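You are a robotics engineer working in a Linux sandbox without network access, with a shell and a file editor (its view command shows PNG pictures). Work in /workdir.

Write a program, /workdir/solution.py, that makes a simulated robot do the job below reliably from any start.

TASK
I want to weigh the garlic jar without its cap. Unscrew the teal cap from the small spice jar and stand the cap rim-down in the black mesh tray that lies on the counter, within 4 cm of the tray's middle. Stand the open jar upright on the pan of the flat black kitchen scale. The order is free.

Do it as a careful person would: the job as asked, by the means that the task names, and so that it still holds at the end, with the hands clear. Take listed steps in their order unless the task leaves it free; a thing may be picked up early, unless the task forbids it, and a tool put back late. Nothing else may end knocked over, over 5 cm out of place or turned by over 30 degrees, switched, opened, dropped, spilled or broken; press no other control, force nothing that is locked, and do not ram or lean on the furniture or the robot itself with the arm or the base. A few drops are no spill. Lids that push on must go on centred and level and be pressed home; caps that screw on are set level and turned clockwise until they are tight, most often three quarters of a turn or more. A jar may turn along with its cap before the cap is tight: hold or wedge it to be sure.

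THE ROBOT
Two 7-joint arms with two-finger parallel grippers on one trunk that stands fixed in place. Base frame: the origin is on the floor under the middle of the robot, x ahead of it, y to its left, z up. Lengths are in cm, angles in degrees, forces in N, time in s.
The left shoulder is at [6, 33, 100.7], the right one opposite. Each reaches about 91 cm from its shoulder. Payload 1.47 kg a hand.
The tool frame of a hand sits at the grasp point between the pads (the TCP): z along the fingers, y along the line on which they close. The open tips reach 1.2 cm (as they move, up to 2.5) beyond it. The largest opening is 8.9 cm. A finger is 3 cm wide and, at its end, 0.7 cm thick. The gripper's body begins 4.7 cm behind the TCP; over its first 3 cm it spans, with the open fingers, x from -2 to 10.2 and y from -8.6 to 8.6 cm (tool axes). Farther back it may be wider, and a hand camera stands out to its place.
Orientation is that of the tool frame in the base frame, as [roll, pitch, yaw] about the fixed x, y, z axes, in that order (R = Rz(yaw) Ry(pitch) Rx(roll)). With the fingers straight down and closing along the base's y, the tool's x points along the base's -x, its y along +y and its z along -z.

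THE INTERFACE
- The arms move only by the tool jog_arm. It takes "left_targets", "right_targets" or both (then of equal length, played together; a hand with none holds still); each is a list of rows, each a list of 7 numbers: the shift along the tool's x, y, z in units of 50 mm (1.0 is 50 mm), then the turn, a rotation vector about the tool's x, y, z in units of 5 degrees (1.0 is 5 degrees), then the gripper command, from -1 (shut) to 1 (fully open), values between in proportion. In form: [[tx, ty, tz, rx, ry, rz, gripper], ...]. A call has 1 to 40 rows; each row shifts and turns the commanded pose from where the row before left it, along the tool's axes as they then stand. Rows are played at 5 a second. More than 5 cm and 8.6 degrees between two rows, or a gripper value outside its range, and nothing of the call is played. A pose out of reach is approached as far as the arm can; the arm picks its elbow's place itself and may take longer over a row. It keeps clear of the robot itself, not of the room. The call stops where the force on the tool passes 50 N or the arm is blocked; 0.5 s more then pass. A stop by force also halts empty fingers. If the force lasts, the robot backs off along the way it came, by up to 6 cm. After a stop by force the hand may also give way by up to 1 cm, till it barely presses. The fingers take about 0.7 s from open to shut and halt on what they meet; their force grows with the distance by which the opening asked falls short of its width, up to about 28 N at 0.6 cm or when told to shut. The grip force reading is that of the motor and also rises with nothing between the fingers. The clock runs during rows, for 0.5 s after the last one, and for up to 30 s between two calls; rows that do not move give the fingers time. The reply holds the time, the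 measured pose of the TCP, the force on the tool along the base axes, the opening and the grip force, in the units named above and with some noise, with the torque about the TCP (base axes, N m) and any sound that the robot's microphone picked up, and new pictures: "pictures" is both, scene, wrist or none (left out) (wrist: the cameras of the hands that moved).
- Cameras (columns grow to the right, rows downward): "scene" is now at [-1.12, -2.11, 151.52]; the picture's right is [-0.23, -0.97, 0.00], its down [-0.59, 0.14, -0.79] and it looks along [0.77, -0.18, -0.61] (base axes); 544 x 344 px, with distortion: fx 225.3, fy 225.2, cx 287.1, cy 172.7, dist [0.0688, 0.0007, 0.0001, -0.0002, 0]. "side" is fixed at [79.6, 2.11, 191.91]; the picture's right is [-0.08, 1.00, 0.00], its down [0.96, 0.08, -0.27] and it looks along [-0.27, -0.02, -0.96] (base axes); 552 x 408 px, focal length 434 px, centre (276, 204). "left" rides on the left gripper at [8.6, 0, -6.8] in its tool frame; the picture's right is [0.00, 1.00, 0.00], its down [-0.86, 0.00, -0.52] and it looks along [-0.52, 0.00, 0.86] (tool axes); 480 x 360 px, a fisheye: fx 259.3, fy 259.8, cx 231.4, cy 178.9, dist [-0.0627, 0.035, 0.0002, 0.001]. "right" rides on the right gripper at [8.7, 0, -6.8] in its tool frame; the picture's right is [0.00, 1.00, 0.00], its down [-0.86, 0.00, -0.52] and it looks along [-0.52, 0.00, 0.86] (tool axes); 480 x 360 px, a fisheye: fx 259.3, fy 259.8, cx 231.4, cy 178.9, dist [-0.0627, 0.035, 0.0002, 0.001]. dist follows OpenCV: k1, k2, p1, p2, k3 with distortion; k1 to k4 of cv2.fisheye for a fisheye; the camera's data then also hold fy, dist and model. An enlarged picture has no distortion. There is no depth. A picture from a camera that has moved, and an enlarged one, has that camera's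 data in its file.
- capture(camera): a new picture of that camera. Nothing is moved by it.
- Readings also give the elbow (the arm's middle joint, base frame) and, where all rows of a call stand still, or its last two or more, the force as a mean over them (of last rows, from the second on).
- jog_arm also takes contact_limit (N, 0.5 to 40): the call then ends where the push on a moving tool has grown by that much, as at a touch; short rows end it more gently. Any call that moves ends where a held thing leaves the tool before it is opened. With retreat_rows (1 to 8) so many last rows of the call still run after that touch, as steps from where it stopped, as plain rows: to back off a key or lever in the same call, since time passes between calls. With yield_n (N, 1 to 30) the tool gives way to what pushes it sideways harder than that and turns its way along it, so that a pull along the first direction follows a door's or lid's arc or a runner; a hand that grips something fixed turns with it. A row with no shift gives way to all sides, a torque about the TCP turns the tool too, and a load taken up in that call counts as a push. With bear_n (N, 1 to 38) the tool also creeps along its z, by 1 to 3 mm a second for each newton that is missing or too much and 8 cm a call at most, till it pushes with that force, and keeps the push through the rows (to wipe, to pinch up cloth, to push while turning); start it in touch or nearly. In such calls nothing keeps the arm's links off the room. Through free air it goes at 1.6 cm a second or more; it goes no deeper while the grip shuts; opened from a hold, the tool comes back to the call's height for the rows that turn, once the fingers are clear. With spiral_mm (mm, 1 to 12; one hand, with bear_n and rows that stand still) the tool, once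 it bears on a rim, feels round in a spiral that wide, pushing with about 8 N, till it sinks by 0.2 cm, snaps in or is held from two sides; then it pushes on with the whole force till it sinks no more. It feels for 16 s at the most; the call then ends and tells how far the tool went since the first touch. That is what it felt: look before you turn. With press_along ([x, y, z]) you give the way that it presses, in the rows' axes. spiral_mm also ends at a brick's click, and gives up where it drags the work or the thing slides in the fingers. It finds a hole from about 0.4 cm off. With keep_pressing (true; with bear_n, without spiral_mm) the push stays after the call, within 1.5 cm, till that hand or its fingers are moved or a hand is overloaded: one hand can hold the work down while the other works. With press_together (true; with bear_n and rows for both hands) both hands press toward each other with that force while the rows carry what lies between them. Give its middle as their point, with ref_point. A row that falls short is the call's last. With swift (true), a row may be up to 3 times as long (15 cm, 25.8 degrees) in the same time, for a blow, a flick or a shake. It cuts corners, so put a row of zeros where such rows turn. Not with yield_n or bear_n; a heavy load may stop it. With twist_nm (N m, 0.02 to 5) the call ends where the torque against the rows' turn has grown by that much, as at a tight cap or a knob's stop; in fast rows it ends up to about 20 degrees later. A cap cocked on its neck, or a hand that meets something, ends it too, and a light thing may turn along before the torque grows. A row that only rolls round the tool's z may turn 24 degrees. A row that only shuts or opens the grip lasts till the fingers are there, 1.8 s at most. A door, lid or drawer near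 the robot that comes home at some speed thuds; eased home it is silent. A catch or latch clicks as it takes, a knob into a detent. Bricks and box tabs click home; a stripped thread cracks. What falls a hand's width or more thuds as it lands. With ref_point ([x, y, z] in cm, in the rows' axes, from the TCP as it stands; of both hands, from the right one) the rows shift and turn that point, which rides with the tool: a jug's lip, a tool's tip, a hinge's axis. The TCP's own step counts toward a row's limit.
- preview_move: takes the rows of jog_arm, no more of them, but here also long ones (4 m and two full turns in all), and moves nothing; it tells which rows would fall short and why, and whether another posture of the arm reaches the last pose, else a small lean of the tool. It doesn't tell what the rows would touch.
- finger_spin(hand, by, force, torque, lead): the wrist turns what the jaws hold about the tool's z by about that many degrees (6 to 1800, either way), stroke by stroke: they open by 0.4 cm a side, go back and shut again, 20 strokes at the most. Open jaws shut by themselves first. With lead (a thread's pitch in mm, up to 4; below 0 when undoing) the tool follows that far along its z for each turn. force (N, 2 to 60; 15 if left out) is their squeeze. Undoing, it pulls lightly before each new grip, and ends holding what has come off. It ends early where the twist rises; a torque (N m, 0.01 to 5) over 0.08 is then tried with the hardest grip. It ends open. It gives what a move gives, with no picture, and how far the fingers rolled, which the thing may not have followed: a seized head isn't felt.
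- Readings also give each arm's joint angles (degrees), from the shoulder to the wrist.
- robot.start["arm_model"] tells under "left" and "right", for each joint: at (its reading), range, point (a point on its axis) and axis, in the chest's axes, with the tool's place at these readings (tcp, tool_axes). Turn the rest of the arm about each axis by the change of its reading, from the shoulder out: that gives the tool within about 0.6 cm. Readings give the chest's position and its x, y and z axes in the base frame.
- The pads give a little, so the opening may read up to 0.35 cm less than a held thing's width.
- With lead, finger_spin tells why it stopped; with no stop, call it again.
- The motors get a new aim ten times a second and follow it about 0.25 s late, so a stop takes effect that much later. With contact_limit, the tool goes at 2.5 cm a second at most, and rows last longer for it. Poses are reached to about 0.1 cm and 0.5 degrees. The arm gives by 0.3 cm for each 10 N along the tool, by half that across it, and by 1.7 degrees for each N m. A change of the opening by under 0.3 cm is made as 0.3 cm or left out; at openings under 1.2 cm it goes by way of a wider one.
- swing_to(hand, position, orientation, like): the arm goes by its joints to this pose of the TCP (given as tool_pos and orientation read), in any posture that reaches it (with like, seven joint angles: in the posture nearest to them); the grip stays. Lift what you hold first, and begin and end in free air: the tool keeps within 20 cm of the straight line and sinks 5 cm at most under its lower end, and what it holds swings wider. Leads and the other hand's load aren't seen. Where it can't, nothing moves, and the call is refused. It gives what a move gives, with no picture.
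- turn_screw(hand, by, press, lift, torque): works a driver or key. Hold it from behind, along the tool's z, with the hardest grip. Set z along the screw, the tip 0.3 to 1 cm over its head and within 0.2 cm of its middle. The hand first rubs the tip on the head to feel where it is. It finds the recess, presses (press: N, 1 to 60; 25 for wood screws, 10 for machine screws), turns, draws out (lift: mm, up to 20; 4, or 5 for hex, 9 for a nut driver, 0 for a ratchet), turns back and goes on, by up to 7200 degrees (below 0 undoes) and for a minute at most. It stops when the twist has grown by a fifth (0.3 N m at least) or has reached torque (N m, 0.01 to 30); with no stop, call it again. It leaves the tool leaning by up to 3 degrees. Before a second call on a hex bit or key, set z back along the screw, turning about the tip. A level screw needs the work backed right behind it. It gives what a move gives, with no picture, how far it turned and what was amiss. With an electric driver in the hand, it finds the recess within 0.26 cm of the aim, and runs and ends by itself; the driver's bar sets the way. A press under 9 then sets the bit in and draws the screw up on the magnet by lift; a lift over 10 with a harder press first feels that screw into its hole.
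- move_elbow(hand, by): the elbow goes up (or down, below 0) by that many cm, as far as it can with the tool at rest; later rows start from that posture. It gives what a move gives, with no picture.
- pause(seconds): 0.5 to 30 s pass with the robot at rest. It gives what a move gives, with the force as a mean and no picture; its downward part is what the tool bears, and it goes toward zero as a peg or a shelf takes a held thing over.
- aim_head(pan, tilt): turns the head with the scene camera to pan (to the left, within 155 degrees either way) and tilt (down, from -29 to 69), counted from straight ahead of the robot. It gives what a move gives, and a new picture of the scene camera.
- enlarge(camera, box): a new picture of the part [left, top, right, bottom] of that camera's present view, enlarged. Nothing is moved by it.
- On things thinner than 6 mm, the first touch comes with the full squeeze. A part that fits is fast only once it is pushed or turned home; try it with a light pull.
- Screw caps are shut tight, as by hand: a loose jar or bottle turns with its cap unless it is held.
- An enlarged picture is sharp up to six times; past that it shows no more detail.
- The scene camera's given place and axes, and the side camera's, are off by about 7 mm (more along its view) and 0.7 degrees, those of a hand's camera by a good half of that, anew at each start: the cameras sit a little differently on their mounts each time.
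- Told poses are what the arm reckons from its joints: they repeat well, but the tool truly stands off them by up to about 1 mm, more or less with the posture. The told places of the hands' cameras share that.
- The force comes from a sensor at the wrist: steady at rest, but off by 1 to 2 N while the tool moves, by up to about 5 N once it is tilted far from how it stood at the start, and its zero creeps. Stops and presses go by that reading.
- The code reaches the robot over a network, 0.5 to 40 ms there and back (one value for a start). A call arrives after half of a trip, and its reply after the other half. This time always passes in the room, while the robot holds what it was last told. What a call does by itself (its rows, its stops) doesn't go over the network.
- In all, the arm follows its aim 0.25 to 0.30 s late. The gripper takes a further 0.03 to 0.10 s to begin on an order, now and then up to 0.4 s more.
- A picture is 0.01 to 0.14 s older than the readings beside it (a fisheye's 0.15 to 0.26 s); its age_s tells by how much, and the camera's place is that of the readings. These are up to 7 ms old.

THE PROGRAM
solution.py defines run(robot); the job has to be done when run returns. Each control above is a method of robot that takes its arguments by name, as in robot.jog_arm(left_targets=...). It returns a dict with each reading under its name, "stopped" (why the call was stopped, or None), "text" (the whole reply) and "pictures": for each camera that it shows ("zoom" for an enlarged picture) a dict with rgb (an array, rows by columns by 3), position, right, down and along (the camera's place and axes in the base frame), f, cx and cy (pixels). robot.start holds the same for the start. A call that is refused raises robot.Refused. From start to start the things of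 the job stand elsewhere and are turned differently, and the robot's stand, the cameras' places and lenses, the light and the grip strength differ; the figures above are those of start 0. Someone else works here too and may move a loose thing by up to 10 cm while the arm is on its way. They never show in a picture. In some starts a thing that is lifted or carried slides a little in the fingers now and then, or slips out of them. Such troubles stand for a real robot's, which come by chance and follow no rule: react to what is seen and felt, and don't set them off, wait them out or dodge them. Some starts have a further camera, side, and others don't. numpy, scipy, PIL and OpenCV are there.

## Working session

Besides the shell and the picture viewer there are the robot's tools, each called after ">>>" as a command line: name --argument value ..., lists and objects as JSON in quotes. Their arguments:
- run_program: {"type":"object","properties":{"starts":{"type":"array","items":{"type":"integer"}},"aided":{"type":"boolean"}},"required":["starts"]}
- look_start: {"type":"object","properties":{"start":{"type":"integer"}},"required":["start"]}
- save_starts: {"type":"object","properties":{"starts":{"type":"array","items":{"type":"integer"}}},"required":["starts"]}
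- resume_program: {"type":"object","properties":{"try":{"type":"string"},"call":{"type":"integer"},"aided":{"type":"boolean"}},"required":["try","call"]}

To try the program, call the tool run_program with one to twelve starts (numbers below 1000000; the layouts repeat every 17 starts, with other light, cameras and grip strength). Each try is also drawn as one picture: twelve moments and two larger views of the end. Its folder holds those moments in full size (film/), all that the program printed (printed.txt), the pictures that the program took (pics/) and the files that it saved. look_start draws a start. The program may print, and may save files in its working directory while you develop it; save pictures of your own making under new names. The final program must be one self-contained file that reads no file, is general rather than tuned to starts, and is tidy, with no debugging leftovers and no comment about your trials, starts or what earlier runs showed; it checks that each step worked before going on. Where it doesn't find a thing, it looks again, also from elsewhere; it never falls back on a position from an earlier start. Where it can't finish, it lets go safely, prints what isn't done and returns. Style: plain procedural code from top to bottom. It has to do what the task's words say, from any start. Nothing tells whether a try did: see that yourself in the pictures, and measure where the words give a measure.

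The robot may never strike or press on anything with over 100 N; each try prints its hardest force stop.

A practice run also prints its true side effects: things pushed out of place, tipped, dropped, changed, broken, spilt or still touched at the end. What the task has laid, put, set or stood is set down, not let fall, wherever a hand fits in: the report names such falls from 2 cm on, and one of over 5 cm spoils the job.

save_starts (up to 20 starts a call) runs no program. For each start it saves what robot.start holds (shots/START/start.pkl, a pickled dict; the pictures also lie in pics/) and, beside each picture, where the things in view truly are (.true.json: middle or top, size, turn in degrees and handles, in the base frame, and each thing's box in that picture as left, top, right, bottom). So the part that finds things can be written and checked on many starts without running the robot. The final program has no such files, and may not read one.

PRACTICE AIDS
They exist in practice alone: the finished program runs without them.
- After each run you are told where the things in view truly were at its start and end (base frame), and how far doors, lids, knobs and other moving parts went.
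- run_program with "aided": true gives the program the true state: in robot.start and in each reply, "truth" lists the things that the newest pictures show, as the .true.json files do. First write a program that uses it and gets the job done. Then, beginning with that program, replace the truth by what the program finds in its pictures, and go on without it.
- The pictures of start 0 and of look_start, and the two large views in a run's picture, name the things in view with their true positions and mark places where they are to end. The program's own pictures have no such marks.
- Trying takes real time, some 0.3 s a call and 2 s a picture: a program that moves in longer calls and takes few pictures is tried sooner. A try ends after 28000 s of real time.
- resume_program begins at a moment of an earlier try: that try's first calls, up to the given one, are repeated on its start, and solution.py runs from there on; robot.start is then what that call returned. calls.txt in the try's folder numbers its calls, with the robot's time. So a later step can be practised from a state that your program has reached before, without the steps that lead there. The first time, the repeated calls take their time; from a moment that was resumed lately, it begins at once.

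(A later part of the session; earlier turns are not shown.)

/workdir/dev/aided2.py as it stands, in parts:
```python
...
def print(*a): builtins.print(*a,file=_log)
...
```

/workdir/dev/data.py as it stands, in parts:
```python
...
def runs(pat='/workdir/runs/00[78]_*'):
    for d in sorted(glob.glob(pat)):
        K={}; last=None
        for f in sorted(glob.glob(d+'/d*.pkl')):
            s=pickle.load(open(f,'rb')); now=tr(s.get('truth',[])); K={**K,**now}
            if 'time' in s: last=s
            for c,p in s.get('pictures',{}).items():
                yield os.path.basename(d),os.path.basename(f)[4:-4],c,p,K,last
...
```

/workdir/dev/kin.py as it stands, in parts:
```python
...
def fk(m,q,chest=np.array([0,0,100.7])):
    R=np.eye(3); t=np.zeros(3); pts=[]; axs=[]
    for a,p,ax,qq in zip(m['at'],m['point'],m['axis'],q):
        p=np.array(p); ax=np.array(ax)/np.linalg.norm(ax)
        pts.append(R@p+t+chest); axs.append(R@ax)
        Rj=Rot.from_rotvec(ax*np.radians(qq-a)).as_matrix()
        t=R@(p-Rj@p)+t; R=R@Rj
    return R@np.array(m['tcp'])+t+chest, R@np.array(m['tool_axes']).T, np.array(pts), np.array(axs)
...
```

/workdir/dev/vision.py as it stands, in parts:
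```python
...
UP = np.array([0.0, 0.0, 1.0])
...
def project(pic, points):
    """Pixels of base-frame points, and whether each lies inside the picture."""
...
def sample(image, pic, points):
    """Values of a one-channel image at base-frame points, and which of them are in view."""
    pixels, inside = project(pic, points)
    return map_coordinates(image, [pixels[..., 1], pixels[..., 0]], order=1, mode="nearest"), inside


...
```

```bash
cd /workdir; cat dev/v_head.py dev/v_body.py dev/data.py dev/kin.py dev/brief.py dev/mont.py
```

```text
import cv2
import numpy as np
from scipy.ndimage import map_coordinates
from scipy.optimize import least_squares
from scipy.spatial.transform import Rotation
COUNTER_Z = 91.0
TRAY_Z = 91.5
PAN_Z = 92.8
TRAY_SIZE = (38.8, 38.8, 1.1)
SCALE_SIZE = (22.0, 17.0, 1.8)
PAN_OFFSET = 1.8
JAR_RADIUS = 2.15
CAP_RADIUS = 1.95
CAP_HEIGHT = 1.8
CAP_ON_JAR = 9.4
UP = np.array([0.0, 0.0, 1.0])
def heading(degrees):
    return np.array([np.cos(np.radians(degrees)), np.sin(np.radians(degrees)), 0.0])
def project(pic, points):
    """Pixels of base-frame points, and whether each lies inside the picture."""
    d = np.asarray(points, float) - pic["position"]
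    x, y, z = d @ pic["right"], d @ pic["down"], d @ pic["along"]
    k = list(pic.get("dist", [])) + [0.0] * 5
    off_axis = np.arctan2(np.hypot(x, y), z)
    if pic.get("model") == "fisheye":
        t2 = off_axis ** 2
        gain = off_axis * (1 + t2 * (k[0] + t2 * (k[1] + t2 * (k[2] + t2 * k[3]))))
        gain = gain / np.maximum(np.hypot(x, y), 1e-9)
    else:
        z = np.maximum(z, 1e-3)
        r2 = np.minimum((x * x + y * y) / z ** 2, 9.0)
        gain = (1 + r2 * (k[0] + r2 * (k[1] + r2 * k[4]))) / z
    u = pic["cx"] - 0.5 + pic["f"] * gain * x
    v = pic["cy"] - 0.5 + pic.get("fy", pic["f"]) * gain * y
    height, width = pic["rgb"].shape[:2]
    inside = (off_axis < 1.02) & (u > 2) & (u < width - 3) & (v > 2) & (v < height - 3)
    return np.stack([u, v], -1), inside


def sight_line(pic, pixel):
    """Unit vector from the camera through a pixel."""
    lens = np.array([[pic["f"], 0, pic["cx"] - 0.5], [0, pic.get("fy", pic["f"]), pic["cy"] - 0.5], [0, 0, 1]])
    undistort = cv2.fisheye.undistortPoints if pic.get("model") == "fisheye" else cv2.undistortPoints
    dist = np.asarray(pic.get("dist", np.zeros(4)), float)
    x, y = undistort(np.array([[pixel]], float), lens, dist).ravel()
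    ray = x * pic["right"] + y * pic["down"] + pic["along"]
    return ray / np.linalg.norm(ray)


def sample(image, pic, points):
    """Values of a one-channel image at base-frame points, and which of them are in view."""
    pixels, inside = project(pic, points)
    return map_coordinates(image, [pixels[..., 1], pixels[..., 0]], order=1, mode="nearest"), inside


def teal_outlines(pic):
    """Convex outlines, in pixels, of the patches that have the cap's colour."""
    red, green, blue = np.log(cv2.GaussianBlur(pic["rgb"].astype(np.float32), (0, 0), 0.6) + 6).transpose(2, 0, 1)
    teal = green - red - 1.5 * np.maximum(blue - green, 0) - np.maximum(green - blue - 0.1, 0)
    mask = cv2.morphologyEx((teal > 0.3).astype(np.uint8), cv2.MORPH_OPEN, np.ones((3, 3), np.uint8))
    count, labels, stats, _ = cv2.connectedComponentsWithStats(mask)
    outlines = []
    for label in range(1, count):
        if stats[label, cv2.CC_STAT_AREA] >= 16 and np.percentile(teal[labels == label], 80) > 0.42:
            pixels = np.argwhere(labels == label)[:, ::-1].astype(np.int32)
            outlines.append(cv2.convexHull(pixels)[:, 0].astype(float))
    return outlines


def find_cap(pic, z, z_doubt=0.01):
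    """Middle of the upright cap, expected at height z, or None: fits a cylinder to each teal patch."""
    ring = np.array([heading(a) for a in range(0, 360, 10)])
    cylinder = np.vstack([CAP_RADIUS * ring - CAP_HEIGHT / 2 * UP, (CAP_RADIUS - 0.05) * ring + CAP_HEIGHT / 2 * UP])
    directions = ring[:, :2].T
    best_misfit, best = 0.2, None
    for outline in teal_outlines(pic):
        ray = sight_line(pic, (outline.min(0) + outline.max(0)) / 2)
        if ray[2] > -0.1:
            continue
        distance = (z - pic["position"][2]) / ray[2]
        guess = pic["position"] + distance * ray
        if not (3 < distance < 150 and project(pic, guess)[1]):
            continue
        radius = pic["f"] * CAP_RADIUS / distance
        extent = (outline @ directions).max(0) + 0.5

        def gaps(middle):
            return (extent - (project(pic, middle + cylinder)[0] @ directions).max(0)) / (radius + 8)

        def residuals(middle):
            gap = gaps(middle) / 0.03
            # Glare and fingers hide parts of the cap, so a patch that falls short counts for less.
            gap = np.where(gap < 0, -np.sqrt(np.log1p(gap ** 2)), gap)
            return np.append(gap, 2 * (middle[2] - z) / z_doubt)

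        middle = least_squares(residuals, guess).x
        misfit = np.abs(gaps(middle)).mean()
        if misfit < best_misfit:
            best_misfit, best = misfit, middle
    return best


def outline_scores(pic, brightness, size, poses, gap):
    """How well each pose (x, y, yaw) of a flat dark box matches the dark-to-light edges in a picture."""
    length, width, thickness = size
    steps = np.linspace(-0.36, 0.36, 7)
    yaw = np.radians(poses[:, 2])
    ahead = np.stack([np.cos(yaw), np.sin(yaw), 0 * yaw], -1)[:, None]
    across = np.cross(UP, ahead)
    middle = np.column_stack([poses[:, :2], np.full(len(poses), COUNTER_Z)])[:, None]
    sides = []
    for normal, tangent, depth, span in ((ahead, across, length, width), (-ahead, across, length, width),
                                         (across, ahead, width, length), (-across, ahead, width, length)):
        edge = middle + normal * depth / 2 + tangent * span * steps[:, None]
        far_side = np.sum((edge - pic["position"]) * normal, -1, keepdims=True) > 0
        edge = edge + np.where(far_side, thickness, 0.2) * UP
        outer, outer_seen = sample(brightness, pic, edge + gap * normal)
        inner, inner_seen = sample(brightness, pic, edge - gap * normal)
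        sides.append(np.mean(np.tanh((outer - inner) / 0.6) * (outer_seen & inner_seen), -1))
    return 0.8 * np.mean(sides, 0) + 0.2 * np.min(sides, 0)


def find_dark_box(pic, size, near, reach):
    """Best pose (x, y, yaw) of a flat dark box on the counter within reach of near, and its score."""
    brightness = np.log(cv2.GaussianBlur(pic["rgb"].astype(np.float32).mean(2), (0, 0), 0.8) + 10)
    offsets = np.arange(-reach, reach + 1, 2.0)
    yaws = np.arange(0, 90 if size[0] == size[1] else 180, 7.5)
    poses = np.stack(np.meshgrid(near[0] + offsets, near[1] + offsets, yaws), -1).reshape(-1, 3)
    scores = outline_scores(pic, brightness, size, poses, 2.0)
    nudges = np.stack(np.meshgrid(*[np.arange(-2, 3)] * 3), -1).reshape(-1, 3) * [0.5, 0.5, 1.5]
    found = []
    for pose in poses[np.argsort(-scores)[:12]]:
        for gap in (1.6, 1.0, 0.6):
            trials = pose + gap * nudges
            pose = trials[np.argmax(outline_scores(pic, brightness, size, trials, gap))]
        found.append(pose)
    scores = outline_scores(pic, brightness, size, np.array(found), 1.2)
    return found[np.argmax(scores)], scores.max()
import pickle,glob,json,os,numpy as np
def tr(things):
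    K={}
    for t in things:
        n=t['name']
        if n=='bottom drying tray': K['tray']=np.array(t.get('top',t.get('centre')))+([0,-.27,0] if 'top' in t else 0); K['trayyaw']=t['yaw']
        if n=='kitchen scale pan': K['pan']=np.array(t['top'])
        if n=='lid': K['lid']=np.array(t['centre']); K['lidtilt']=t['tilt']
        if n=='spice jar': K['jar']=np.array(t['centre']); K['jartilt']=t['tilt']
    return K
def runs(pat='/workdir/runs/00[78]_*'):
    for d in sorted(glob.glob(pat)):
        K={}; last=None
        for f in sorted(glob.glob(d+'/d*.pkl')):
            s=pickle.load(open(f,'rb')); now=tr(s.get('truth',[])); K={**K,**now}
            if 'time' in s: last=s
            for c,p in s.get('pictures',{}).items():
                yield os.path.basename(d),os.path.basename(f)[4:-4],c,p,K,last
def shots():
    for i in sorted(int(d) for d in os.listdir('/workdir/shots')):
        s=pickle.load(open(f'/workdir/shots/{i}/start.pkl','rb')); K={}
        for f in glob.glob(f'/workdir/shots/{i}/pics/*.true.json'): K.update(tr(json.load(open(f))['things']))
        for c,p in s['pictures'].items(): yield f'shot{i}','start',c,p,K,s
import numpy as np, pickle
from scipy.spatial.transform import Rotation as Rot
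from scipy.optimize import least_squares
def fk(m,q,chest=np.array([0,0,100.7])):
    R=np.eye(3); t=np.zeros(3); pts=[]; axs=[]
    for a,p,ax,qq in zip(m['at'],m['point'],m['axis'],q):
        p=np.array(p); ax=np.array(ax)/np.linalg.norm(ax)
        pts.append(R@p+t+chest); axs.append(R@ax)
        Rj=Rot.from_rotvec(ax*np.radians(qq-a)).as_matrix()
        t=R@(p-Rj@p)+t; R=R@Rj
    return R@np.array(m['tcp'])+t+chest, R@np.array(m['tool_axes']).T, np.array(pts), np.array(axs)
def side(yaw,tilt):
    y,t=np.radians([yaw,tilt])
    z=np.array([np.cos(y)*np.cos(t),np.sin(y)*np.cos(t),-np.sin(t)])
    x=np.array([np.cos(y)*np.sin(t),np.sin(y)*np.sin(t),np.cos(t)])
    return np.column_stack([x,np.cross(z,x),z])
def ik(m,p,R,q0,w=0.002):
    lo,hi=np.array(m['range']).T
    def f(q):
        pp,RR,_,_=fk(m,q)
        return np.r_[pp-p,Rot.from_matrix(RR@R.T).as_rotvec()*30,w*(q-q0)]
    r=least_squares(f,np.clip(q0,lo+3,hi-3),bounds=(lo+2,hi-2))
    return r.x,np.linalg.norm(r.fun[:6])
if __name__=='__main__':
    np.set_printoptions(precision=1,suppress=True,linewidth=160)
    s=pickle.load(open('../shots/0/start.pkl','rb')); m=s['arm_model']['left']
    for i in (1,5,11):
        s2=pickle.load(open(f'../shots/{i}/start.pkl','rb'))
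        print(fk(m,s2['left_joint angles'])[0],s2['left_tool_pos'],s2['left_joint angles'],s2['right_joint angles'])
    rng=np.random.default_rng(0)
    for p,yaw in [([49.7,26.5,95.5],-45),([45,5,95.5],-70),([80.8,15,97.3],-40),([28.2,6,95.5],-90)]:
        print(p,yaw)
        for k in range(14):
            q0=np.array([rng.uniform(-60,60),rng.uniform(-30,50),rng.uniform(-40,40),60,rng.choice([-130,130]),60,rng.uniform(-150,150)])
            q,e=ik(m,np.array(p),side(yaw,7),q0)
            if e<.2:
                _,_,pts,_=fk(m,q); print('  ',q,'elbow',pts[3],'wrist',pts[5])
import sys,re,glob,pickle,os
for d in sys.argv[1:]:
    print('==',d); prev=None
    for l in open(d+'/log.txt'):
        if l.startswith('  T'): print('T',l.split()[1],end=' '); g=l.split()[2:]
        if l.startswith('pull'): print('|',l.split()[1],re.findall(r'-?\d+\.\d',l)[3],end=' ')
        if 'left the tool' in l and l.startswith('move'): print('\n  LOST',l[:60])
        m=re.match(r'# (\w+) (\S+) jar \[(.*?)\] \((.*?), (.*?)\) lid \[(.*?)\] \((.*?), (.*?)\) tray \[(.*?)\] pan \[(.*?)\] L \[(.*?)\] (\S+) R \[(.*?)\] (\S+)',l)
        if m:
            f=lambda s:[float(x) for x in s.replace(',',' ').split()]
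            tag=m[1]; jar=f(m[3]); lid=f(m[6]); tray=f(m[9]); pan=f(m[10]); L=f(m[11]); R=f(m[13])
            if prev:
                for n,a,b in (('tray',tray,prev[0]),('pan',pan,prev[1])):
                    if abs(a[0]-b[0])+abs(a[1]-b[1])>.8: print(f'\n  {n} MOVED at {tag}',b,a)
                if tag in('survey','above','before','around') and abs(jar[0]-prev[2][0])+abs(jar[1]-prev[2][1])>.5: print('\n  jar MOVED at',tag,prev[2],jar)
            prev=(tray,pan,jar)
            if tag in('lifted','carried','set','regrip','lift2','overpan','onpan'): print(f'{tag}:{L[2]-jar[2]:.1f}/{m[5]}/w{m[12]}',end=' ')
            if tag in('capoff','capover','caplow','capset'): print(f'{tag}:{R[2]-lid[2]:.1f}/{m[8]}/w{m[14]}',end=' ')
            if tag=='end': print('\n  END jar',jar,m[5],'pan',pan,'lid',lid,m[8],'tray',tray,'grip',g)
import sys
from PIL import Image, ImageDraw
n=int(sys.argv[1]); sc=float(sys.argv[2]); fs=sys.argv[3:]
ims=[Image.open(f).convert('RGB') for f in fs]
ims=[i.resize((int(i.width*sc),int(i.height*sc)),Image.LANCZOS) for i in ims]
W=max(i.width for i in ims);H=max(i.height for i in ims)
M=Image.new('RGB',(W*n,H*((len(ims)+n-1)//n)))
for k,i in enumerate(ims):
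    ImageDraw.Draw(i).text((3,3),fs[k][-28:],fill=(255,255,0)); M.paste(i,((k%n)*W,(k//n)*H))
M.save('/workdir/pics/t.png')
```

```bash
cd /workdir; ls runs/008_start1 runs/008_start1/pics | head -120; cat runs/008_start1/log.txt | cut -c1-260 | head -70
```

```text
runs/008_start1:
calls.txt
d01_start.pkl
d02_survey.pkl
d03_survey.pkl
d04_survey.pkl
d05_above.pkl
d06_before.pkl
d07_around.pkl
d08_gripped.pkl
d09_lifted.pkl
d10_carried.pkl
d11_set.pkl
d12_letgo.pkl
d13_around2.pkl
d14_regrip.pkl
d15_hover1.pkl
d16_hover2.pkl
d17_capgrip.pkl
d18_capoff.pkl
d19_capover.pkl
d20_caplow.pkl
d21_capset.pkl
d22_capleft.pkl
d23_capdone.pkl
d24_lift2.pkl
d25_overpan.pkl
d26_onpan.pkl
d27_back.pkl
d28_end.pkl
film
film.png
log.txt
pics
printed.txt
solution.py

runs/008_start1/pics:
000_left.json
000_left.png
000_right.json
000_right.png
000_scene.json
000_scene.png
000_side.json
000_side.png
007_scene.json
007_scene.png
008_left.json
008_left.png
009_right.json
009_right.png
010_left.json
010_left.png
011_left.json
011_left.png
012_left.json
012_left.png
013_left.json
013_left.png
015_left.json
015_left.png
015_scene.json
015_scene.png
016_left.json
016_left.png
016_scene.json
016_scene.png
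017_left.json
017_left.png
018_left.json
018_left.png
020_left.json
020_left.png
021_left.json
021_left.png
022_right.json
022_right.png
023_right.json
023_right.png
026_right.json
026_right.png
047_right.json
047_right.png
049_right.json
049_right.png
050_right.json
050_right.png
051_right.json
051_right.png
054_right.json
054_right.png
055_right.json
055_right.png
055_scene.json
055_scene.png
056_left.json
056_left.png
057_left.json
057_left.png
057_scene.json
057_scene.png
058_left.json
058_left.png
060_left.json
060_left.png
062_left.json
062_left.png
062_scene.json
062_scene.png
# start 0.0 jar [62.2 24.7 96. ] (-27.0, 0) lid [ 62.2  24.7 100.4] (-27.0, 0) tray [ 60.  -18.3  91.6] pan [80.8 15.  92.8] L [27.97, 66.5, 114.86] 8.88 R [31.96, -2.39, 115.32] 8.88 None
move left [ 28.   66.5 124. ] -> [27.97, 66.42, 123.97] [-180.0, 0.0, -180.0] [-35.6, -5.9, -18.8, 76.9, -2.0, 108.6, 125.1] F [0.0, -0.2, 0.1] w 8.88 None
move right [ 35 -30 125] -> [35.03, -30.02, 125.05] [179.8, 0.1, -180.0] [36.2, -26.3, -18.0, 91.7, -8.4, 113.1, -163.4] F [-0.1, 0.0, 0.1] w 8.88 None
# survey 14.9 jar [62.2 24.7 96. ] (-27.0, 0) lid [ 62.2  24.7 100.4] (-27.0, 0) tray [ 60.  -18.3  91.6] pan [80.8 15.  92.8] L [42.04, 40.0, 117.97] 8.88 R [40.02, -35.02, 122.02] 8.88 None
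move left [ 55.7  30.9 108.9] -> [55.69, 30.87, 108.96] [-179.6, -85.0, -43.9] [-35.1, -14.7, 13.8, 141.6, 104.1, 69.4, -128.1] F [0.0, 0.1, 0.4] w 8.88 None
# above 16.5 jar [62.2 24.7 96. ] (-27.0, 0) lid [ 62.2  24.7 100.4] (-27.0, 0) tray [ 60.  -18.3  91.6] pan [80.8 15.  92.8] L [55.69, 30.87, 108.96] 8.88 R [40.01, -35.03, 122.03] 8.88 None
move left [55.7 30.9 96.9] -> [55.69, 30.92, 96.9] [-177.4, -85.1, -46.0] [-34.5, 2.2, 13.2, 144.4, 108.7, 71.8, -148.8] F [0.1, 0.1, 0.3] w 8.88 None
# before 17.8 jar [62.2 24.7 96. ] (-27.0, 0) lid [ 62.2  24.7 100.4] (-27.0, 0) tray [ 60.  -18.3  91.6] pan [80.8 15.  92.8] L [55.69, 30.92, 96.9] 8.88 R [40.02, -35.03, 122.01] 8.88 None
move left [61.5 25.4 96.9] -> [61.53, 25.34, 96.9] [-177.8, -85.0, -45.6] [-27.6, 9.3, 18.4, 135.4, 117.7, 62.9, -150.5] F [-0.2, 0.1, 0.3] w 8.88 None
# around 19.5 jar [62.2 24.7 96. ] (-27.0, 0) lid [ 62.2  24.7 100.4] (-27.0, 0) tray [ 60.  -18.3  91.6] pan [80.8 15.  92.8] L [61.53, 25.34, 96.9] 8.88 R [40.02, -35.02, 122.02] 8.88 None
grip left -1 4.16 28.2 [0.1, 0.5, 0.1] [-0.02, 0.0, -0.03] None
# gripped 21.7 jar [62.2 24.7 96. ] (-27.0, 0) lid [ 62.2  24.7 100.5] (-27.0, 0) tray [ 60.  -18.3  91.6] pan [80.8 15.  92.8] L [61.5, 25.36, 96.9] 4.16 R [40.02, -35.02, 122.02] 8.88 None
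move left [ 61.5  25.4 100.4] -> [61.44, 25.46, 100.41] [175.7, -84.9, -39.1] [-27.4, 3.9, 18.4, 135.4, 116.2, 61.6, -144.2] F [0.0, 0.1, -1.4] w 4.16 None
# lifted 23.0 jar [62.1 24.8 99.5] (-27.0, 1) lid [ 62.1  24.9 104. ] (-27.0, 1) tray [ 60.  -18.3  91.6] pan [80.8 15.  92.8] L [61.44, 25.46, 100.41] 4.16 R [40.03, -35.02, 122.01] 8.88 None
move left [ 53.3  -6.6 100.4] -> [53.42, -6.58, 100.4] [-178.8, -85.1, -66.4] [-9.3, 12.5, 40.9, 126.5, 131.4, 46.4, -155.1] F [-0.1, 0.1, -1.1] w 4.16 None
# carried 26.9 jar [53.8 -7.4 99.5] (-48.0, 0) lid [ 53.8  -7.4 103.9] (-48.0, 0) tray [ 60.  -18.3  91.6] pan [80.8 15.  92.8] L [53.42, -6.58, 100.4] 4.16 R [40.02, -35.02, 122.02] 8.88 None
move left [53.3 -6.6 96.4] -> [53.4, -6.66, 97.41] [-178.5, -85.1, -66.7] [-8.1, 17.0, 39.4, 126.7, 132.6, 47.9, -160.2] F [0.3, -0.2, 0.0] w 4.16 stopped in row 15 (left hand): the force on the tool changed by as much as was asked; the commanded pose now lies
# set 30.5 jar [53.8 -7.5 96.5] (-48.0, 0) lid [ 53.8  -7.5 101. ] (-48.0, 0) tray [ 60.  -18.3  91.6] pan [80.8 15.  92.8] L [53.4, -6.66, 97.41] 4.16 R [40.02, -35.02, 122.01] 8.88 stopped in row 15 (left hand): the force on the tool changed by as much as wa
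grip left 0.4 6.21 0.1 [-0.1, -0.2, 0.4] [0.01, 0.01, -0.01] None
# letgo 32.1 jar [53.8 -7.5 96.5] (-49.0, 0) lid [ 53.8  -7.5 100.9] (-49.0, 0) tray [ 60.  -18.2  91.6] pan [80.8 15.  92.8] L [53.38, -6.56, 97.37] 6.21 R [40.02, -35.02, 122.02] 8.88 None
move left [53.4 -6.6 97.4] -> [53.41, -6.66, 97.43] [-178.2, -85.1, -66.9] [-8.0, 17.0, 39.4, 126.7, 132.6, 47.9, -160.3] F [-0.1, 0.0, 0.3] w 6.21 None
# around2 32.8 jar [53.8 -7.5 96.5] (-49.0, 0) lid [ 53.8  -7.5 100.9] (-49.0, 0) tray [ 60.  -18.2  91.6] pan [80.8 15.  92.8] L [53.41, -6.66, 97.43] 6.21 R [40.02, -35.02, 122.02] 8.88 None
grip left -1 4.16 27.7 [-0.1, -0.2, 0.2] [-0.03, 0.01, -0.03] None
# regrip 34.7 jar [53.8 -7.4 96.5] (-49.0, 0) lid [ 53.8  -7.5 101. ] (-49.0, 0) tray [ 60.  -18.2  91.6] pan [80.8 15.  92.8] L [53.36, -6.6, 97.42] 4.16 R [40.02, -35.02, 122.02] 8.88 None
move right [ 53.8  -7.5 110. ] -> [53.8, -7.47, 110.04] [179.9, -0.3, -20.2] [12.1, 14.6, 19.8, 77.5, -5.2, 88.6, 51.7] F [0.2, -0.3, 0.5] w 7.08 None
# hover1 37.1 jar [53.8 -7.4 96.5] (-49.0, 0) lid [ 53.8  -7.4 101. ] (-49.0, 0) tray [ 60.  -18.2  91.6] pan [80.8 15.  92.8] L [53.36, -6.59, 97.42] 4.16 R [53.8, -7.47, 110.04] 7.08 None
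move right [ 53.8  -7.5 110. ] -> [53.75, -7.47, 110.01] [179.7, 0.4, -110.3] [19.3, 14.0, 10.5, 77.8, -2.1, 88.3, 139.9] F [0.1, 0.2, 0.2] w 7.08 None
# hover2 40.0 jar [53.8 -7.4 96.5] (-49.0, 0) lid [ 53.8  -7.4 101. ] (-49.0, 0) tray [ 60.  -18.3  91.6] pan [80.8 15.  92.8] L [53.37, -6.59, 97.42] 4.16 R [53.75, -7.47, 110.01] 7.08 None
move right [ 53.8  -7.5 102.8] -> [53.78, -7.54, 102.8] [180.0, -0.1, -105.5] [18.8, 12.6, 10.6, 91.4, -2.4, 76.2, 135.2] F [0.2, 0.0, 0.3] w 5.8 None
grip right -1 3.89 27.8 [0.1, -0.1, 0.1] [0.01, 0.01, 0.0] None
# capgrip 45.5 jar [53.8 -7.4 96.5] (-49.0, 0) lid [ 53.8  -7.4 101. ] (-49.0, 0) tray [ 60.  -18.3  91.6] pan [80.8 15.  92.8] L [53.37, -6.58, 97.42] 4.16 R [53.79, -7.53, 102.82] 3.89 None
  T -0.38 27.9 27.4
  T -0.34 28.2 27.8
  T -0.26 27.9 27.5
  T -0.18 28.1 28.0
pull 0 0.0 [2.8, 0.8, -4.7] [0.0, -0.2, -0.01] 0.21999999999999886 [-2.6, -0.5, 3.7]
pull 1 0.2 [3.6, -0.3, -5.6] [0.01, -0.31, -0.04] 0.28000000000000114 [-3.5, 0.4, 4.6]
pull 2 0.8 [0.9, -0.3, -6.3] [-0.04, -0.12, -0.01] 0.3400000000000034 [-0.9, 0.4, 5.3]
pull 3 0.2 [0.1, 0.1, 0.2] [-0.01, 0.0, 0.0] 0.6400000000000006 [0.1, 0.1, 0.0]
move right [ 53.8  -7.5 105.8] -> [53.81, -7.48, 105.82] [180.0, -0.1, -25.6] [15.9, 12.9, 14.3, 86.3, -3.3, 81.1, 55.9] F [0.2, 0.1, 0.0] w 3.91 None
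# capoff 77.5 jar [53.8 -7.5 96.5] (-49.0, 0) lid [ 53.7  -7.4 104. ] (-88.0, 0) tray [ 60.  -18.3  91.6] pan [80.8 15.  92.8] L [53.42, -6.64, 97.43] 4.16 R [53.81, -7.48, 105.82] 3.91 None
move right [ 60.  -18.3 105.8] -> [60.05, -18.29, 105.82] [179.8, 0.0, -65.1] [7.8, 17.0, 9.2, 80.5, -2.7, 82.9, 82.1] F [0.1, 0.3, 0.1] w 3.91 None
# capover 79.4 jar [53.8 -7.5 96.5] (-49.0, 0) lid [ 60.  -18.2 104. ] (-128.0, 0) tray [ 60.  -18.3  91.6] pan [80.8 15.  92.8] L [53.41, -6.63, 97.43] 4.16 R [60.05, -18.29, 105.82] 3.91 None
move right [ 60.  -18.3  96. ] -> [59.99, -18.29, 95.96] [179.8, 0.0, -65.0] [7.8, 17.9, 8.7, 95.5, -2.9, 67.1, 82.3] F [0.3, 0.1, 0.3] w 3.91 None
# caplow 81.0 jar [53.8 -7.5 96.5] (-49.0, 0) lid [ 59.9 -18.2  94.2] (-128.0, 0) tray [ 60.  -18.3  91.6] pan [80.8 15.  92.8] L [53.41, -6.64, 97.43] 4.16 R [59.99, -18.29, 95.96] 3.91 None
move right [ 60.  -18.3  93. ] -> [60.09, -18.26, 94.19] [179.8, 0.0, -65.0] [7.9, 18.8, 8.6, 97.2, -3.1, 64.4, 82.4] F [-0.1, 0.2, 1.0] w 3.91 stopped in row 10 (right hand): the force on the tool changed by as much as was asked; the commanded pose now lies o
# capset 83.5 jar [53.8 -7.5 96.5] (-49.0, 0) lid [ 60.  -18.1  92.4] (-128.0, 0) tray [ 60.  -18.3  91.6] pan [80.8 15.  92.8] L [53.41, -6.64, 97.43] 4.16 R [60.09, -18.26, 94.19] 3.91 stopped in row 10 (right hand): the force on the tool changed by as much 
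grip right 0.3 5.8 0.0 [0.1, 0.2, 0.5] [-0.03, 0.02, 0.01] None
move right [ 60.  -18.3 103. ] -> [59.99, -18.31, 102.94] [179.8, 0.0, -65.0] [8.2, 16.5, 8.5, 85.8, -2.5, 78.0, 81.9] F [0.4, 0.3, 0.1] w 5.8 None
# capleft 86.5 jar [53.8 -7.5 96.5] (-49.0, 0) lid [ 60.  -18.1  92.4] (-128.0, 0) tray [ 60.  -18.3  91.6] pan [80.8 15.  92.8] L [53.42, -6.64, 97.43] 4.16 R [59.99, -18.31, 102.94] 5.8 None
move right [ 55.  -26.3 118. ] -> [55.03, -26.34, 118.11] [179.9, 0.0, -65.1] [3.2, 8.9, 5.3, 70.4, -0.9, 100.8, 73.4] F [0.0, 0.1, 0.7] w 8.88 None
# capdone 88.2 jar [53.8 -7.5 96.5] (-49.0, 0) lid [ 60.  -18.1  92.4] (-128.0, 0) tray [ 60.  -18.3  91.6] pan [80.8 15.  92.8] L [53.41, -6.64, 97.43] 4.16 R [55.03, -26.34, 118.11] 8.88 None
move left [ 53.4  -6.6 100.7] -> [53.33, -6.62, 100.7] [178.8, -84.7, -64.1] [-8.4, 11.7, 40.1, 126.4, 130.9, 46.0, -153.6] F [0.1, 0.1, -1.2] w 4.16 None
# lift2 89.5 jar [53.8 -7.4 99.8] (-49.0, 0) lid [ 60.  -18.1  92.4] (-128.0, 0) tray [ 60.  -18.3  91.6] pan [80.8 15.  92.8] L [53.33, -6.62, 100.7] 4.16 R [54.96, -26.31, 118.07] 8.88 None
move left [ 80.   15.6 100.7] -> [80.09, 15.65, 100.62] [179.6, -84.9, -38.3] [-12.6, 35.7, 25.2, 91.2, 123.6, 34.0, -147.9] F [-0.1, 0.1, -1.1] w 4.16 None
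# overpan 93.7 jar [80.8 15.1 99.7] (-22.0, 0) lid [ 60.  -18.1  92.4] (-128.0, 0) tray [ 60.  -18.3  91.6] pan [80.8 15.  92.8] L [80.09, 15.65, 100.62] 4.16 R [54.97, -26.3, 118.07] 8.88 None
move left [80.  15.6 97.5] -> [80.1, 15.6, 98.71] [179.7, -84.9, -38.3] [-12.3, 37.5, 24.6, 91.4, 125.0, 35.4, -150.3] F [0.4, 0.1, 0.4] w 4.16 stopped in row 11 (left hand): the force on the tool changed by as much as was asked; the commanded pose now lies on
# onpan 96.4 jar [80.9 15.1 97.8] (-22.0, 0) lid [ 60.  -18.1  92.4] (-128.0, 0) tray [ 60.  -18.3  91.6] pan [80.8 15.  92.8] L [80.1, 15.6, 98.71] 4.16 R [54.97, -26.29, 118.07] 8.88 stopped in row 11 (left hand): the force on the tool changed by as much as 
grip left 1 8.83 0.1 [-0.1, 0.1, 0.4] [-0.01, 0.03, -0.03] None
move left [73.  21.2 99.7] -> [72.98, 21.25, 99.71] [-179.7, -85.0, -38.4] [-20.9, 22.7, 24.0, 111.9, 125.6, 44.9, -150.1] F [0.0, 0.3, 0.3] w 8.83 None
# back 100.5 jar [80.9 15.1 97.8] (-22.0, 0) lid [ 60.  -18.1  92.4] (-128.0, 0) tray [ 60.  -18.3  91.6] pan [80.8 15.  92.8] L [72.98, 21.25, 99.71] 8.83 R [54.96, -26.29, 118.08] 8.88 None
move left [ 69.1  24.4 111.7] -> [68.99, 24.35, 111.65] [-179.0, -85.1, -39.5] [-24.5, 4.1, 22.7, 117.2, 115.1, 45.3, -130.0] F [0.0, 0.2, 0.0] w 8.83 None
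# end 102.0 jar [80.9 15.1 97.8] (-22.0, 0) lid [ 60.  -18.1  92.4] (-128.0, 0) tray [ 60.  -18.3  91.6] pan [80.8 15.  92.8] L [68.99, 24.35, 111.65] 8.83 R [54.97, -26.29, 118.07] 8.88 None
```

View /workdir/runs/008_start1/film.png

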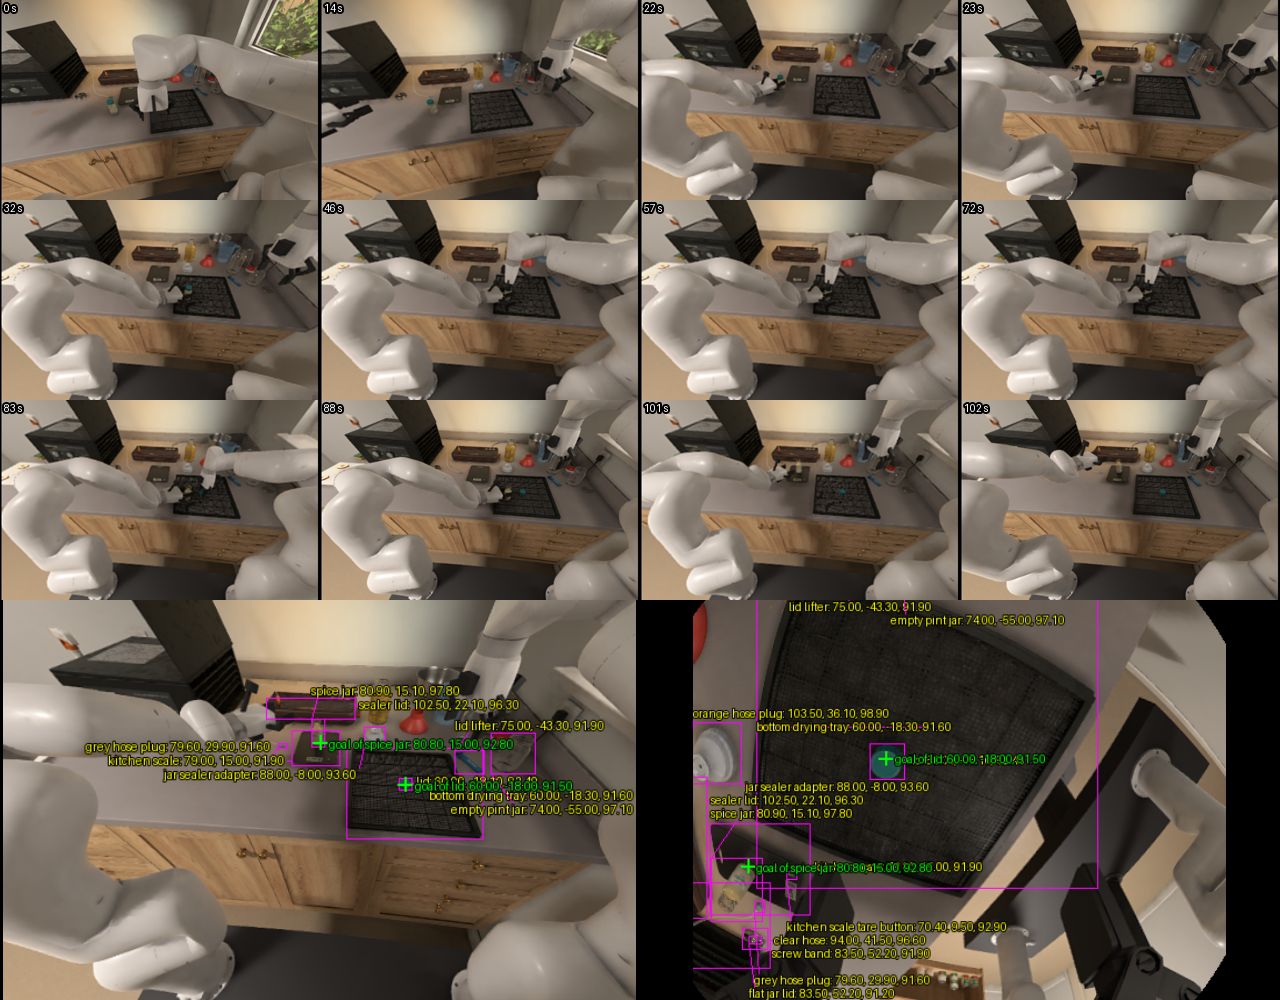

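```bash
cd /workdir/dev; cat > lay.py <<'E'
import json,glob,numpy as np,pickle
for i in range(17):
    T={}
    for f in glob.glob(f'/workdir/shots/{i}/pics/*.true.json'):
        for t in json.load(open(f))['things']: T[t['name']]=t
    P=lambda t:np.array(t.get('centre',t.get('top')))
    jar=P(T['spice jar']) if 'spice jar' in T else None
    s=pickle.load(open(f'/workdir/shots/{i}/start.pkl','rb'))
    sc=T.get('kitchen scale'); tr=T.get('bottom drying tray')
    near=sorted((round(float(np.linalg.norm(P(t)[:2]-jar[:2]))),n) for n,t in T.items() if n not in('spice jar','lid') and 'kitchen scale' not in n and 'drying tray' not in n and P(t)[2]>88)[:2]
    print(i,'jar',jar[:2],'scale',P(sc)[:2],sc['yaw'],'tray',P(tr)[:2],tr['yaw'],near,'L',s['left_tool_pos'],'R',s['right_tool_pos'])
T={}
for f in glob.glob(f'/workdir/shots/1/pics/*.true.json'):
    for t in json.load(open(f))['things']: T[t['name']]=t
for n,t in T.items(): print(n,t.get('centre',t.get('top')),t.get('size'))
E
python3 lay.py
```

```text
Traceback (most recent call last):
  File "/workdir/dev/lay.py", line 11, in <module>
    print(i,'jar',jar[:2],'scale',P(sc)[:2],sc['yaw'],'tray',P(tr)[:2],tr['yaw'],near,'L',s['left_tool_pos'],'R',s['right_tool_pos'])
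                                  ~^^^^
  File "/workdir/dev/lay.py", line 6, in <lambda>
    P=lambda t:np.array(t.get('centre',t.get('top')))
                        ^^^^^
AttributeError: 'NoneType' object has no attribute 'get'
```

```bash
cd /workdir/dev; sed -i "s/sc=T.get('kitchen scale')/sc=T.get('kitchen scale',T.get('kitchen scale pan'))/; s/P=lambda t:np.array(t.get('centre',t.get('top')))/P=lambda t:np.array(t.get('centre',t.get('top',[0,0,0]))) if t else np.zeros(3)/; s/sc\['yaw'\]/sc and sc['yaw']/; s/tr\['yaw'\]/tr and tr['yaw']/" lay.py; python3 lay.py
```

```text
0 jar [49.7 26.5] scale [80.8 15. ] -90.0 tray [ 60. -18.] -90.0 [] L [29.8, 25.43, 125.05] R [31.99, -1.9, 123.53]
1 jar [62.2 24.7] scale [80.8 15. ] -90.0 tray [ 60.  -18.3] -90.0 [] L [27.97, 66.5, 114.86] R [31.96, -2.39, 115.32]
2 jar [46.6 21.9] scale [80.8 15. ] -90.0 tray [ 60.  -18.3] -90.0 [] L [32.27, 22.2, 120.2] R [38.63, -6.14, 117.72]
3 jar [64.4 28.9] scale [80.8 10. ] -90.0 tray [ 60.  -23.3] -90.0 [] L [31.84, 22.73, 116.05] R [31.85, -3.39, 115.07]
4 jar [50.8 35.4] scale [80.8 15. ] -90.0 tray [ 60.  -18.3] -90.0 [] L [27.1, 28.26, 123.04] R [39.12, -1.46, 115.15]
5 jar [48.9 29.3] scale [80.8 15. ] -90.0 tray [ 60.  -18.3] -90.0 [] L [35.82, 29.34, 114.27] R [32.08, -0.07, 119.54]
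6 jar [40.9 19.4] scale [79. 10.] -90.0 tray [ 60.  -23.3] -90.0 [] L [29.93, 25.2, 124.5] R [45.68, -7.31, 114.94]
7 jar [50.  31.8] scale [75.8 10. ] -90.0 tray [ 51.3 -22.5] -94.0 [] L [27.57, 27.72, 123.12] R [31.89, -2.65, 121.35]
8 jar [44.1 20. ] scale [74.  0.] -90.0 tray [ 55.  -33.3] -90.0 [] L [33.96, 19.55, 120.37] R [38.48, -7.5, 117.62]
9 jar [36.7 12.8] scale [75.8 15. ] -90.0 tray [ 55.  -18.3] -90.0 [] L [31.13, 23.86, 124.08] R [38.14, -8.83, 117.8]
10 jar [43.8 24.9] scale [80.8 10. ] -90.0 tray [ 60. -23.] -90.0 [] L [30.01, 25.14, 121.3] R [31.81, -3.77, 122.29]
11 jar [28.2  6. ] scale [64. 10.] -90.0 tray [ 45.  -23.3] -90.0 [(41, 'grey hose plug')] L [36.76, 13.49, 117.57] R [35.9, -15.63, 123.77]
12 jar [49.4  3.4] scale [80.8 10. ] -90.0 tray [ 54.8 -21.6] 85.0 [] L [34.86, 17.85, 116.78] R [36.8, -13.59, 119.85]
13 jar [37.6 11.4] scale [75.8 20. ] -90.0 tray [ 55.  -13.3] -90.0 [] L [33.52, 20.19, 116.71] R [38.66, -6.64, 121.39]
14 jar [51.6 31.1] scale [80.8 20. ] -90.0 tray [ 60.  -13.3] -90.0 [] L [34.68, 30.63, 116.25] R [39.11, -1.52, 116.67]
15 jar [47.7  0.7] scale [64. 10.] -90.0 tray [ 45.  -23.3] -90.0 [(30, 'grey hose plug')] L [37.16, 12.38, 123.08] R [33.81, -19.96, 122.84]
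16 jar [58.3 26.9] scale [80.8  5. ] -90.0 tray [ 60.  -28.3] -90.0 [] L [33.8, 19.62, 121.35] R [38.51, -7.18, 120.82]
spice jar [62.2, 24.7, 96.0] [4.3, 4.3, 10.0]
lid [62.2, 24.7, 100.4] [3.9, 3.9, 1.8]
bottom drying tray [60.0, -18.3, 91.6] [38.5, 39.2, 1.1]
kitchen scale pan [80.8, 15.0, 92.8] [14.6, 14.0]
```

```bash
cd /workdir/dev; cat > t_open.py <<'E'
from vision import *
import data,sys
def find_open_jar(pic, feet):
    red, green, blue = np.log(cv2.GaussianBlur(pic["rgb"].astype(np.float32), (0, 0), 1.0) + 10).transpose(2, 0, 1)
    yellow = np.clip(2 * green - red - blue, -0.05, 0.2)
    toward = (pic["position"] - feet) * [1, 1, 0]
    toward = (toward / np.linalg.norm(toward, axis=1, keepdims=True))[:, None]
    across = np.cross(UP, toward)
    def mean_yellow(places):
        ahead, aside, height = np.array(places).T[:, :, None]
        values, seen = sample(yellow, pic, feet[:, None] + ahead * toward + aside * across + height * UP)
        return np.mean(values * seen, 1)
    wall = [(2.0 * np.cos(a), 2.0 * np.sin(a)) for a in np.linspace(-0.7, 0.7, 5)]
    powder = mean_yellow([(a, b, h) for a, b in wall for h in H])
    label = mean_yellow([(a, b, h) for a, b in wall for h in HL])
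    beside = mean_yellow([(0, b, h) for b in (-2.8, 2.8) for h in H])
    scores = powder - (label + beside) / 2
    return feet[np.argmax(scores)], scores.max()
H=(5.9,6.3,6.7,7.1); HL=(4.4,4.8,5.2)
if __name__=='__main__':
  for d,tag,c,p,K,last in data.runs():
    if c!='left' or tag not in('regrip','lift2','overpan','onpan','back','end'): continue
    foot=K['jar']-[0,0,5]
    if tag in('back','end'):
        g=np.arange(-8,8.1,.4); feet=foot+np.stack(np.meshgrid(g,g,[0]),-1).reshape(-1,3)
    else: feet=foot+np.arange(-3.5,3.6,.1)[:,None]*UP
    f,s=find_open_jar(p,feet); print(d[4:],tag,np.round(f-foot,1),round(s,2),end=' | ' if tag!='end' else '\n')
E
python3 t_open.py; cat > t_wr.py <<'E'
from kin import *
s=pickle.load(open('../shots/0/start.pkl','rb')); m=s['arm_model']['left']
p,R,pts,_=fk(m,m['at']); print(np.round([R.T@(q-p) for q in pts[4:]],1), m['range'])
E
python3 t_wr.py
```

```text
start11 lift2 [0.  0.  1.3] 0.11 | start11 overpan [0.  0.  2.6] 0.08 | start11 onpan [0.  0.  2.5] 0.08 | start11 back [0. 0. 0.] 0.1 | start11 end [ 0.8 -0.8  0. ] 0.1
start1 regrip [0.  0.  3.5] 0.11 | start1 lift2 [0.  0.  1.5] 0.11 | start1 overpan [0.  0.  1.7] 0.12 | start1 onpan [0.  0.  1.6] 0.12 | start1 back [ 0.8 -0.8  0. ] 0.14 | start1 end [ 0.8 -0.8  0. ] 0.12
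start11 regrip [0.  0.  0.3] 0.09 | start11 lift2 [0.  0.  0.2] 0.11 | start11 overpan [0.  0.  0.6] 0.09 | start11 onpan [0.  0.  0.3] 0.08 | start11 back [ 0.8 -0.4  0. ] 0.1 | start11 end [ 0.8 -0.8  0. ] 0.1
start12 regrip [0.  0.  0.7] 0.08 | start12 lift2 [0.  0.  0.3] 0.09 | start12 overpan [0.  0.  1.9] 0.08 | start12 onpan [0.  0.  1.9] 0.08 | start12 back [ 0.  -0.4  0. ] 0.1 | start12 end [ 0.  -0.4  0. ] 0.1
start13 regrip [0.  0.  3.3] 0.14 | start13 lift2 [0.  0.  0.2] 0.14 | start13 overpan [0.  0.  0.8] 0.13 | start13 onpan [0.  0.  0.8] 0.13 | start13 back [0.4 0.  0. ] 0.14 | start13 end [0.4 0.  0. ] 0.14
start15 regrip [ 0.   0.  -0.1] 0.11 | start15 lift2 [ 0.   0.  -0.2] 0.12 | start15 overpan [0. 0. 0.] 0.11 | start15 onpan [0.  0.  0.3] 0.1 | start15 back [0.4 0.  0. ] 0.12 | start15 end [-0.4  0.   0. ] 0.12
start3 regrip [ 0.   0.  -0.5] 0.11 | start3 lift2 [0.  0.  0.2] 0.11 | start3 overpan [ 0.   0.  -0.8] 0.09 | start3 onpan [ 0.   0.  -0.4] 0.09 | start3 back [-0.8  0.   0. ] 0.12 | start3 end [-0.8  0.   0. ] 0.12
start4 regrip [0.  0.  1.9] 0.09 | start4 lift2 [0.  0.  1.9] 0.09 | start4 overpan [0.  0.  1.9] 0.09 | start4 onpan [0.  0.  1.6] 0.09 | start4 back [-4.   2.8  0. ] 0.1 | start4 end [-0.4 -0.4  0. ] 0.1
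start8 regrip [ 0.   0.  -0.4] 0.13 | start8 lift2 [0.  0.  3.3] 0.08 | start8 overpan [ 0.   0.  -3.5] 0.01 | start8 onpan [ 0.   0.  -3.3] 0.0 | start8 back [0.  7.6 0. ] 0.13 | start8 end [-0.8  6.   0. ] 0.13
[[  5.5   5.3 -24.7]
 [  5.5   5.3 -24.7]
 [ -0.    0.  -15. ]] [[-175.0, 175.0], [-116.0, 118.0], [-175.0, 175.0], [-3.0, 181.0], [-175.0, 175.0], [-95.0, 178.0], [-175.0, 175.0]]
```

```bash
cd /workdir/dev; cat > t_open2.py <<'E'
from vision import *
import data
from PIL import Image
out=[]
for d,tag,c,p,K,last in data.runs('/workdir/runs/008_start[14]*'):
    if c=='left' and tag in('overpan',) and d[4:] in('start1','start12','start4','start13'):
        im=p['rgb'].copy(); foot=K['jar']-[0,0,5]
        tw=(p['position']-foot)*[1,1,0]; tw/=np.linalg.norm(tw)
        im=cv2.resize(im,None,fx=2,fy=2,interpolation=cv2.INTER_CUBIC)
        for h in (0,2,4,5,6,7,8,9,10):
            u,v=project(p,foot+2.15*tw+h*UP)[0]*2; cv2.putText(im,f'-{h}',(int(u),int(v)+3),0,.35,(255,0,0))
        red, green, blue = np.log(cv2.GaussianBlur(p["rgb"].astype(np.float32), (0, 0), 1.0) + 10).transpose(2, 0, 1)
        y=np.clip((2*green-red-blue)*600+80,0,255).astype(np.uint8); y=cv2.resize(np.dstack([y]*3),None,fx=2,fy=2)
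        out.append(np.vstack([im[180:680,300:620],y[180:680,300:620]]))
Image.fromarray(np.hstack(out)).save('/workdir/pics/t.png')
E
python3 t_open2.py
```

```text
(no output)
```

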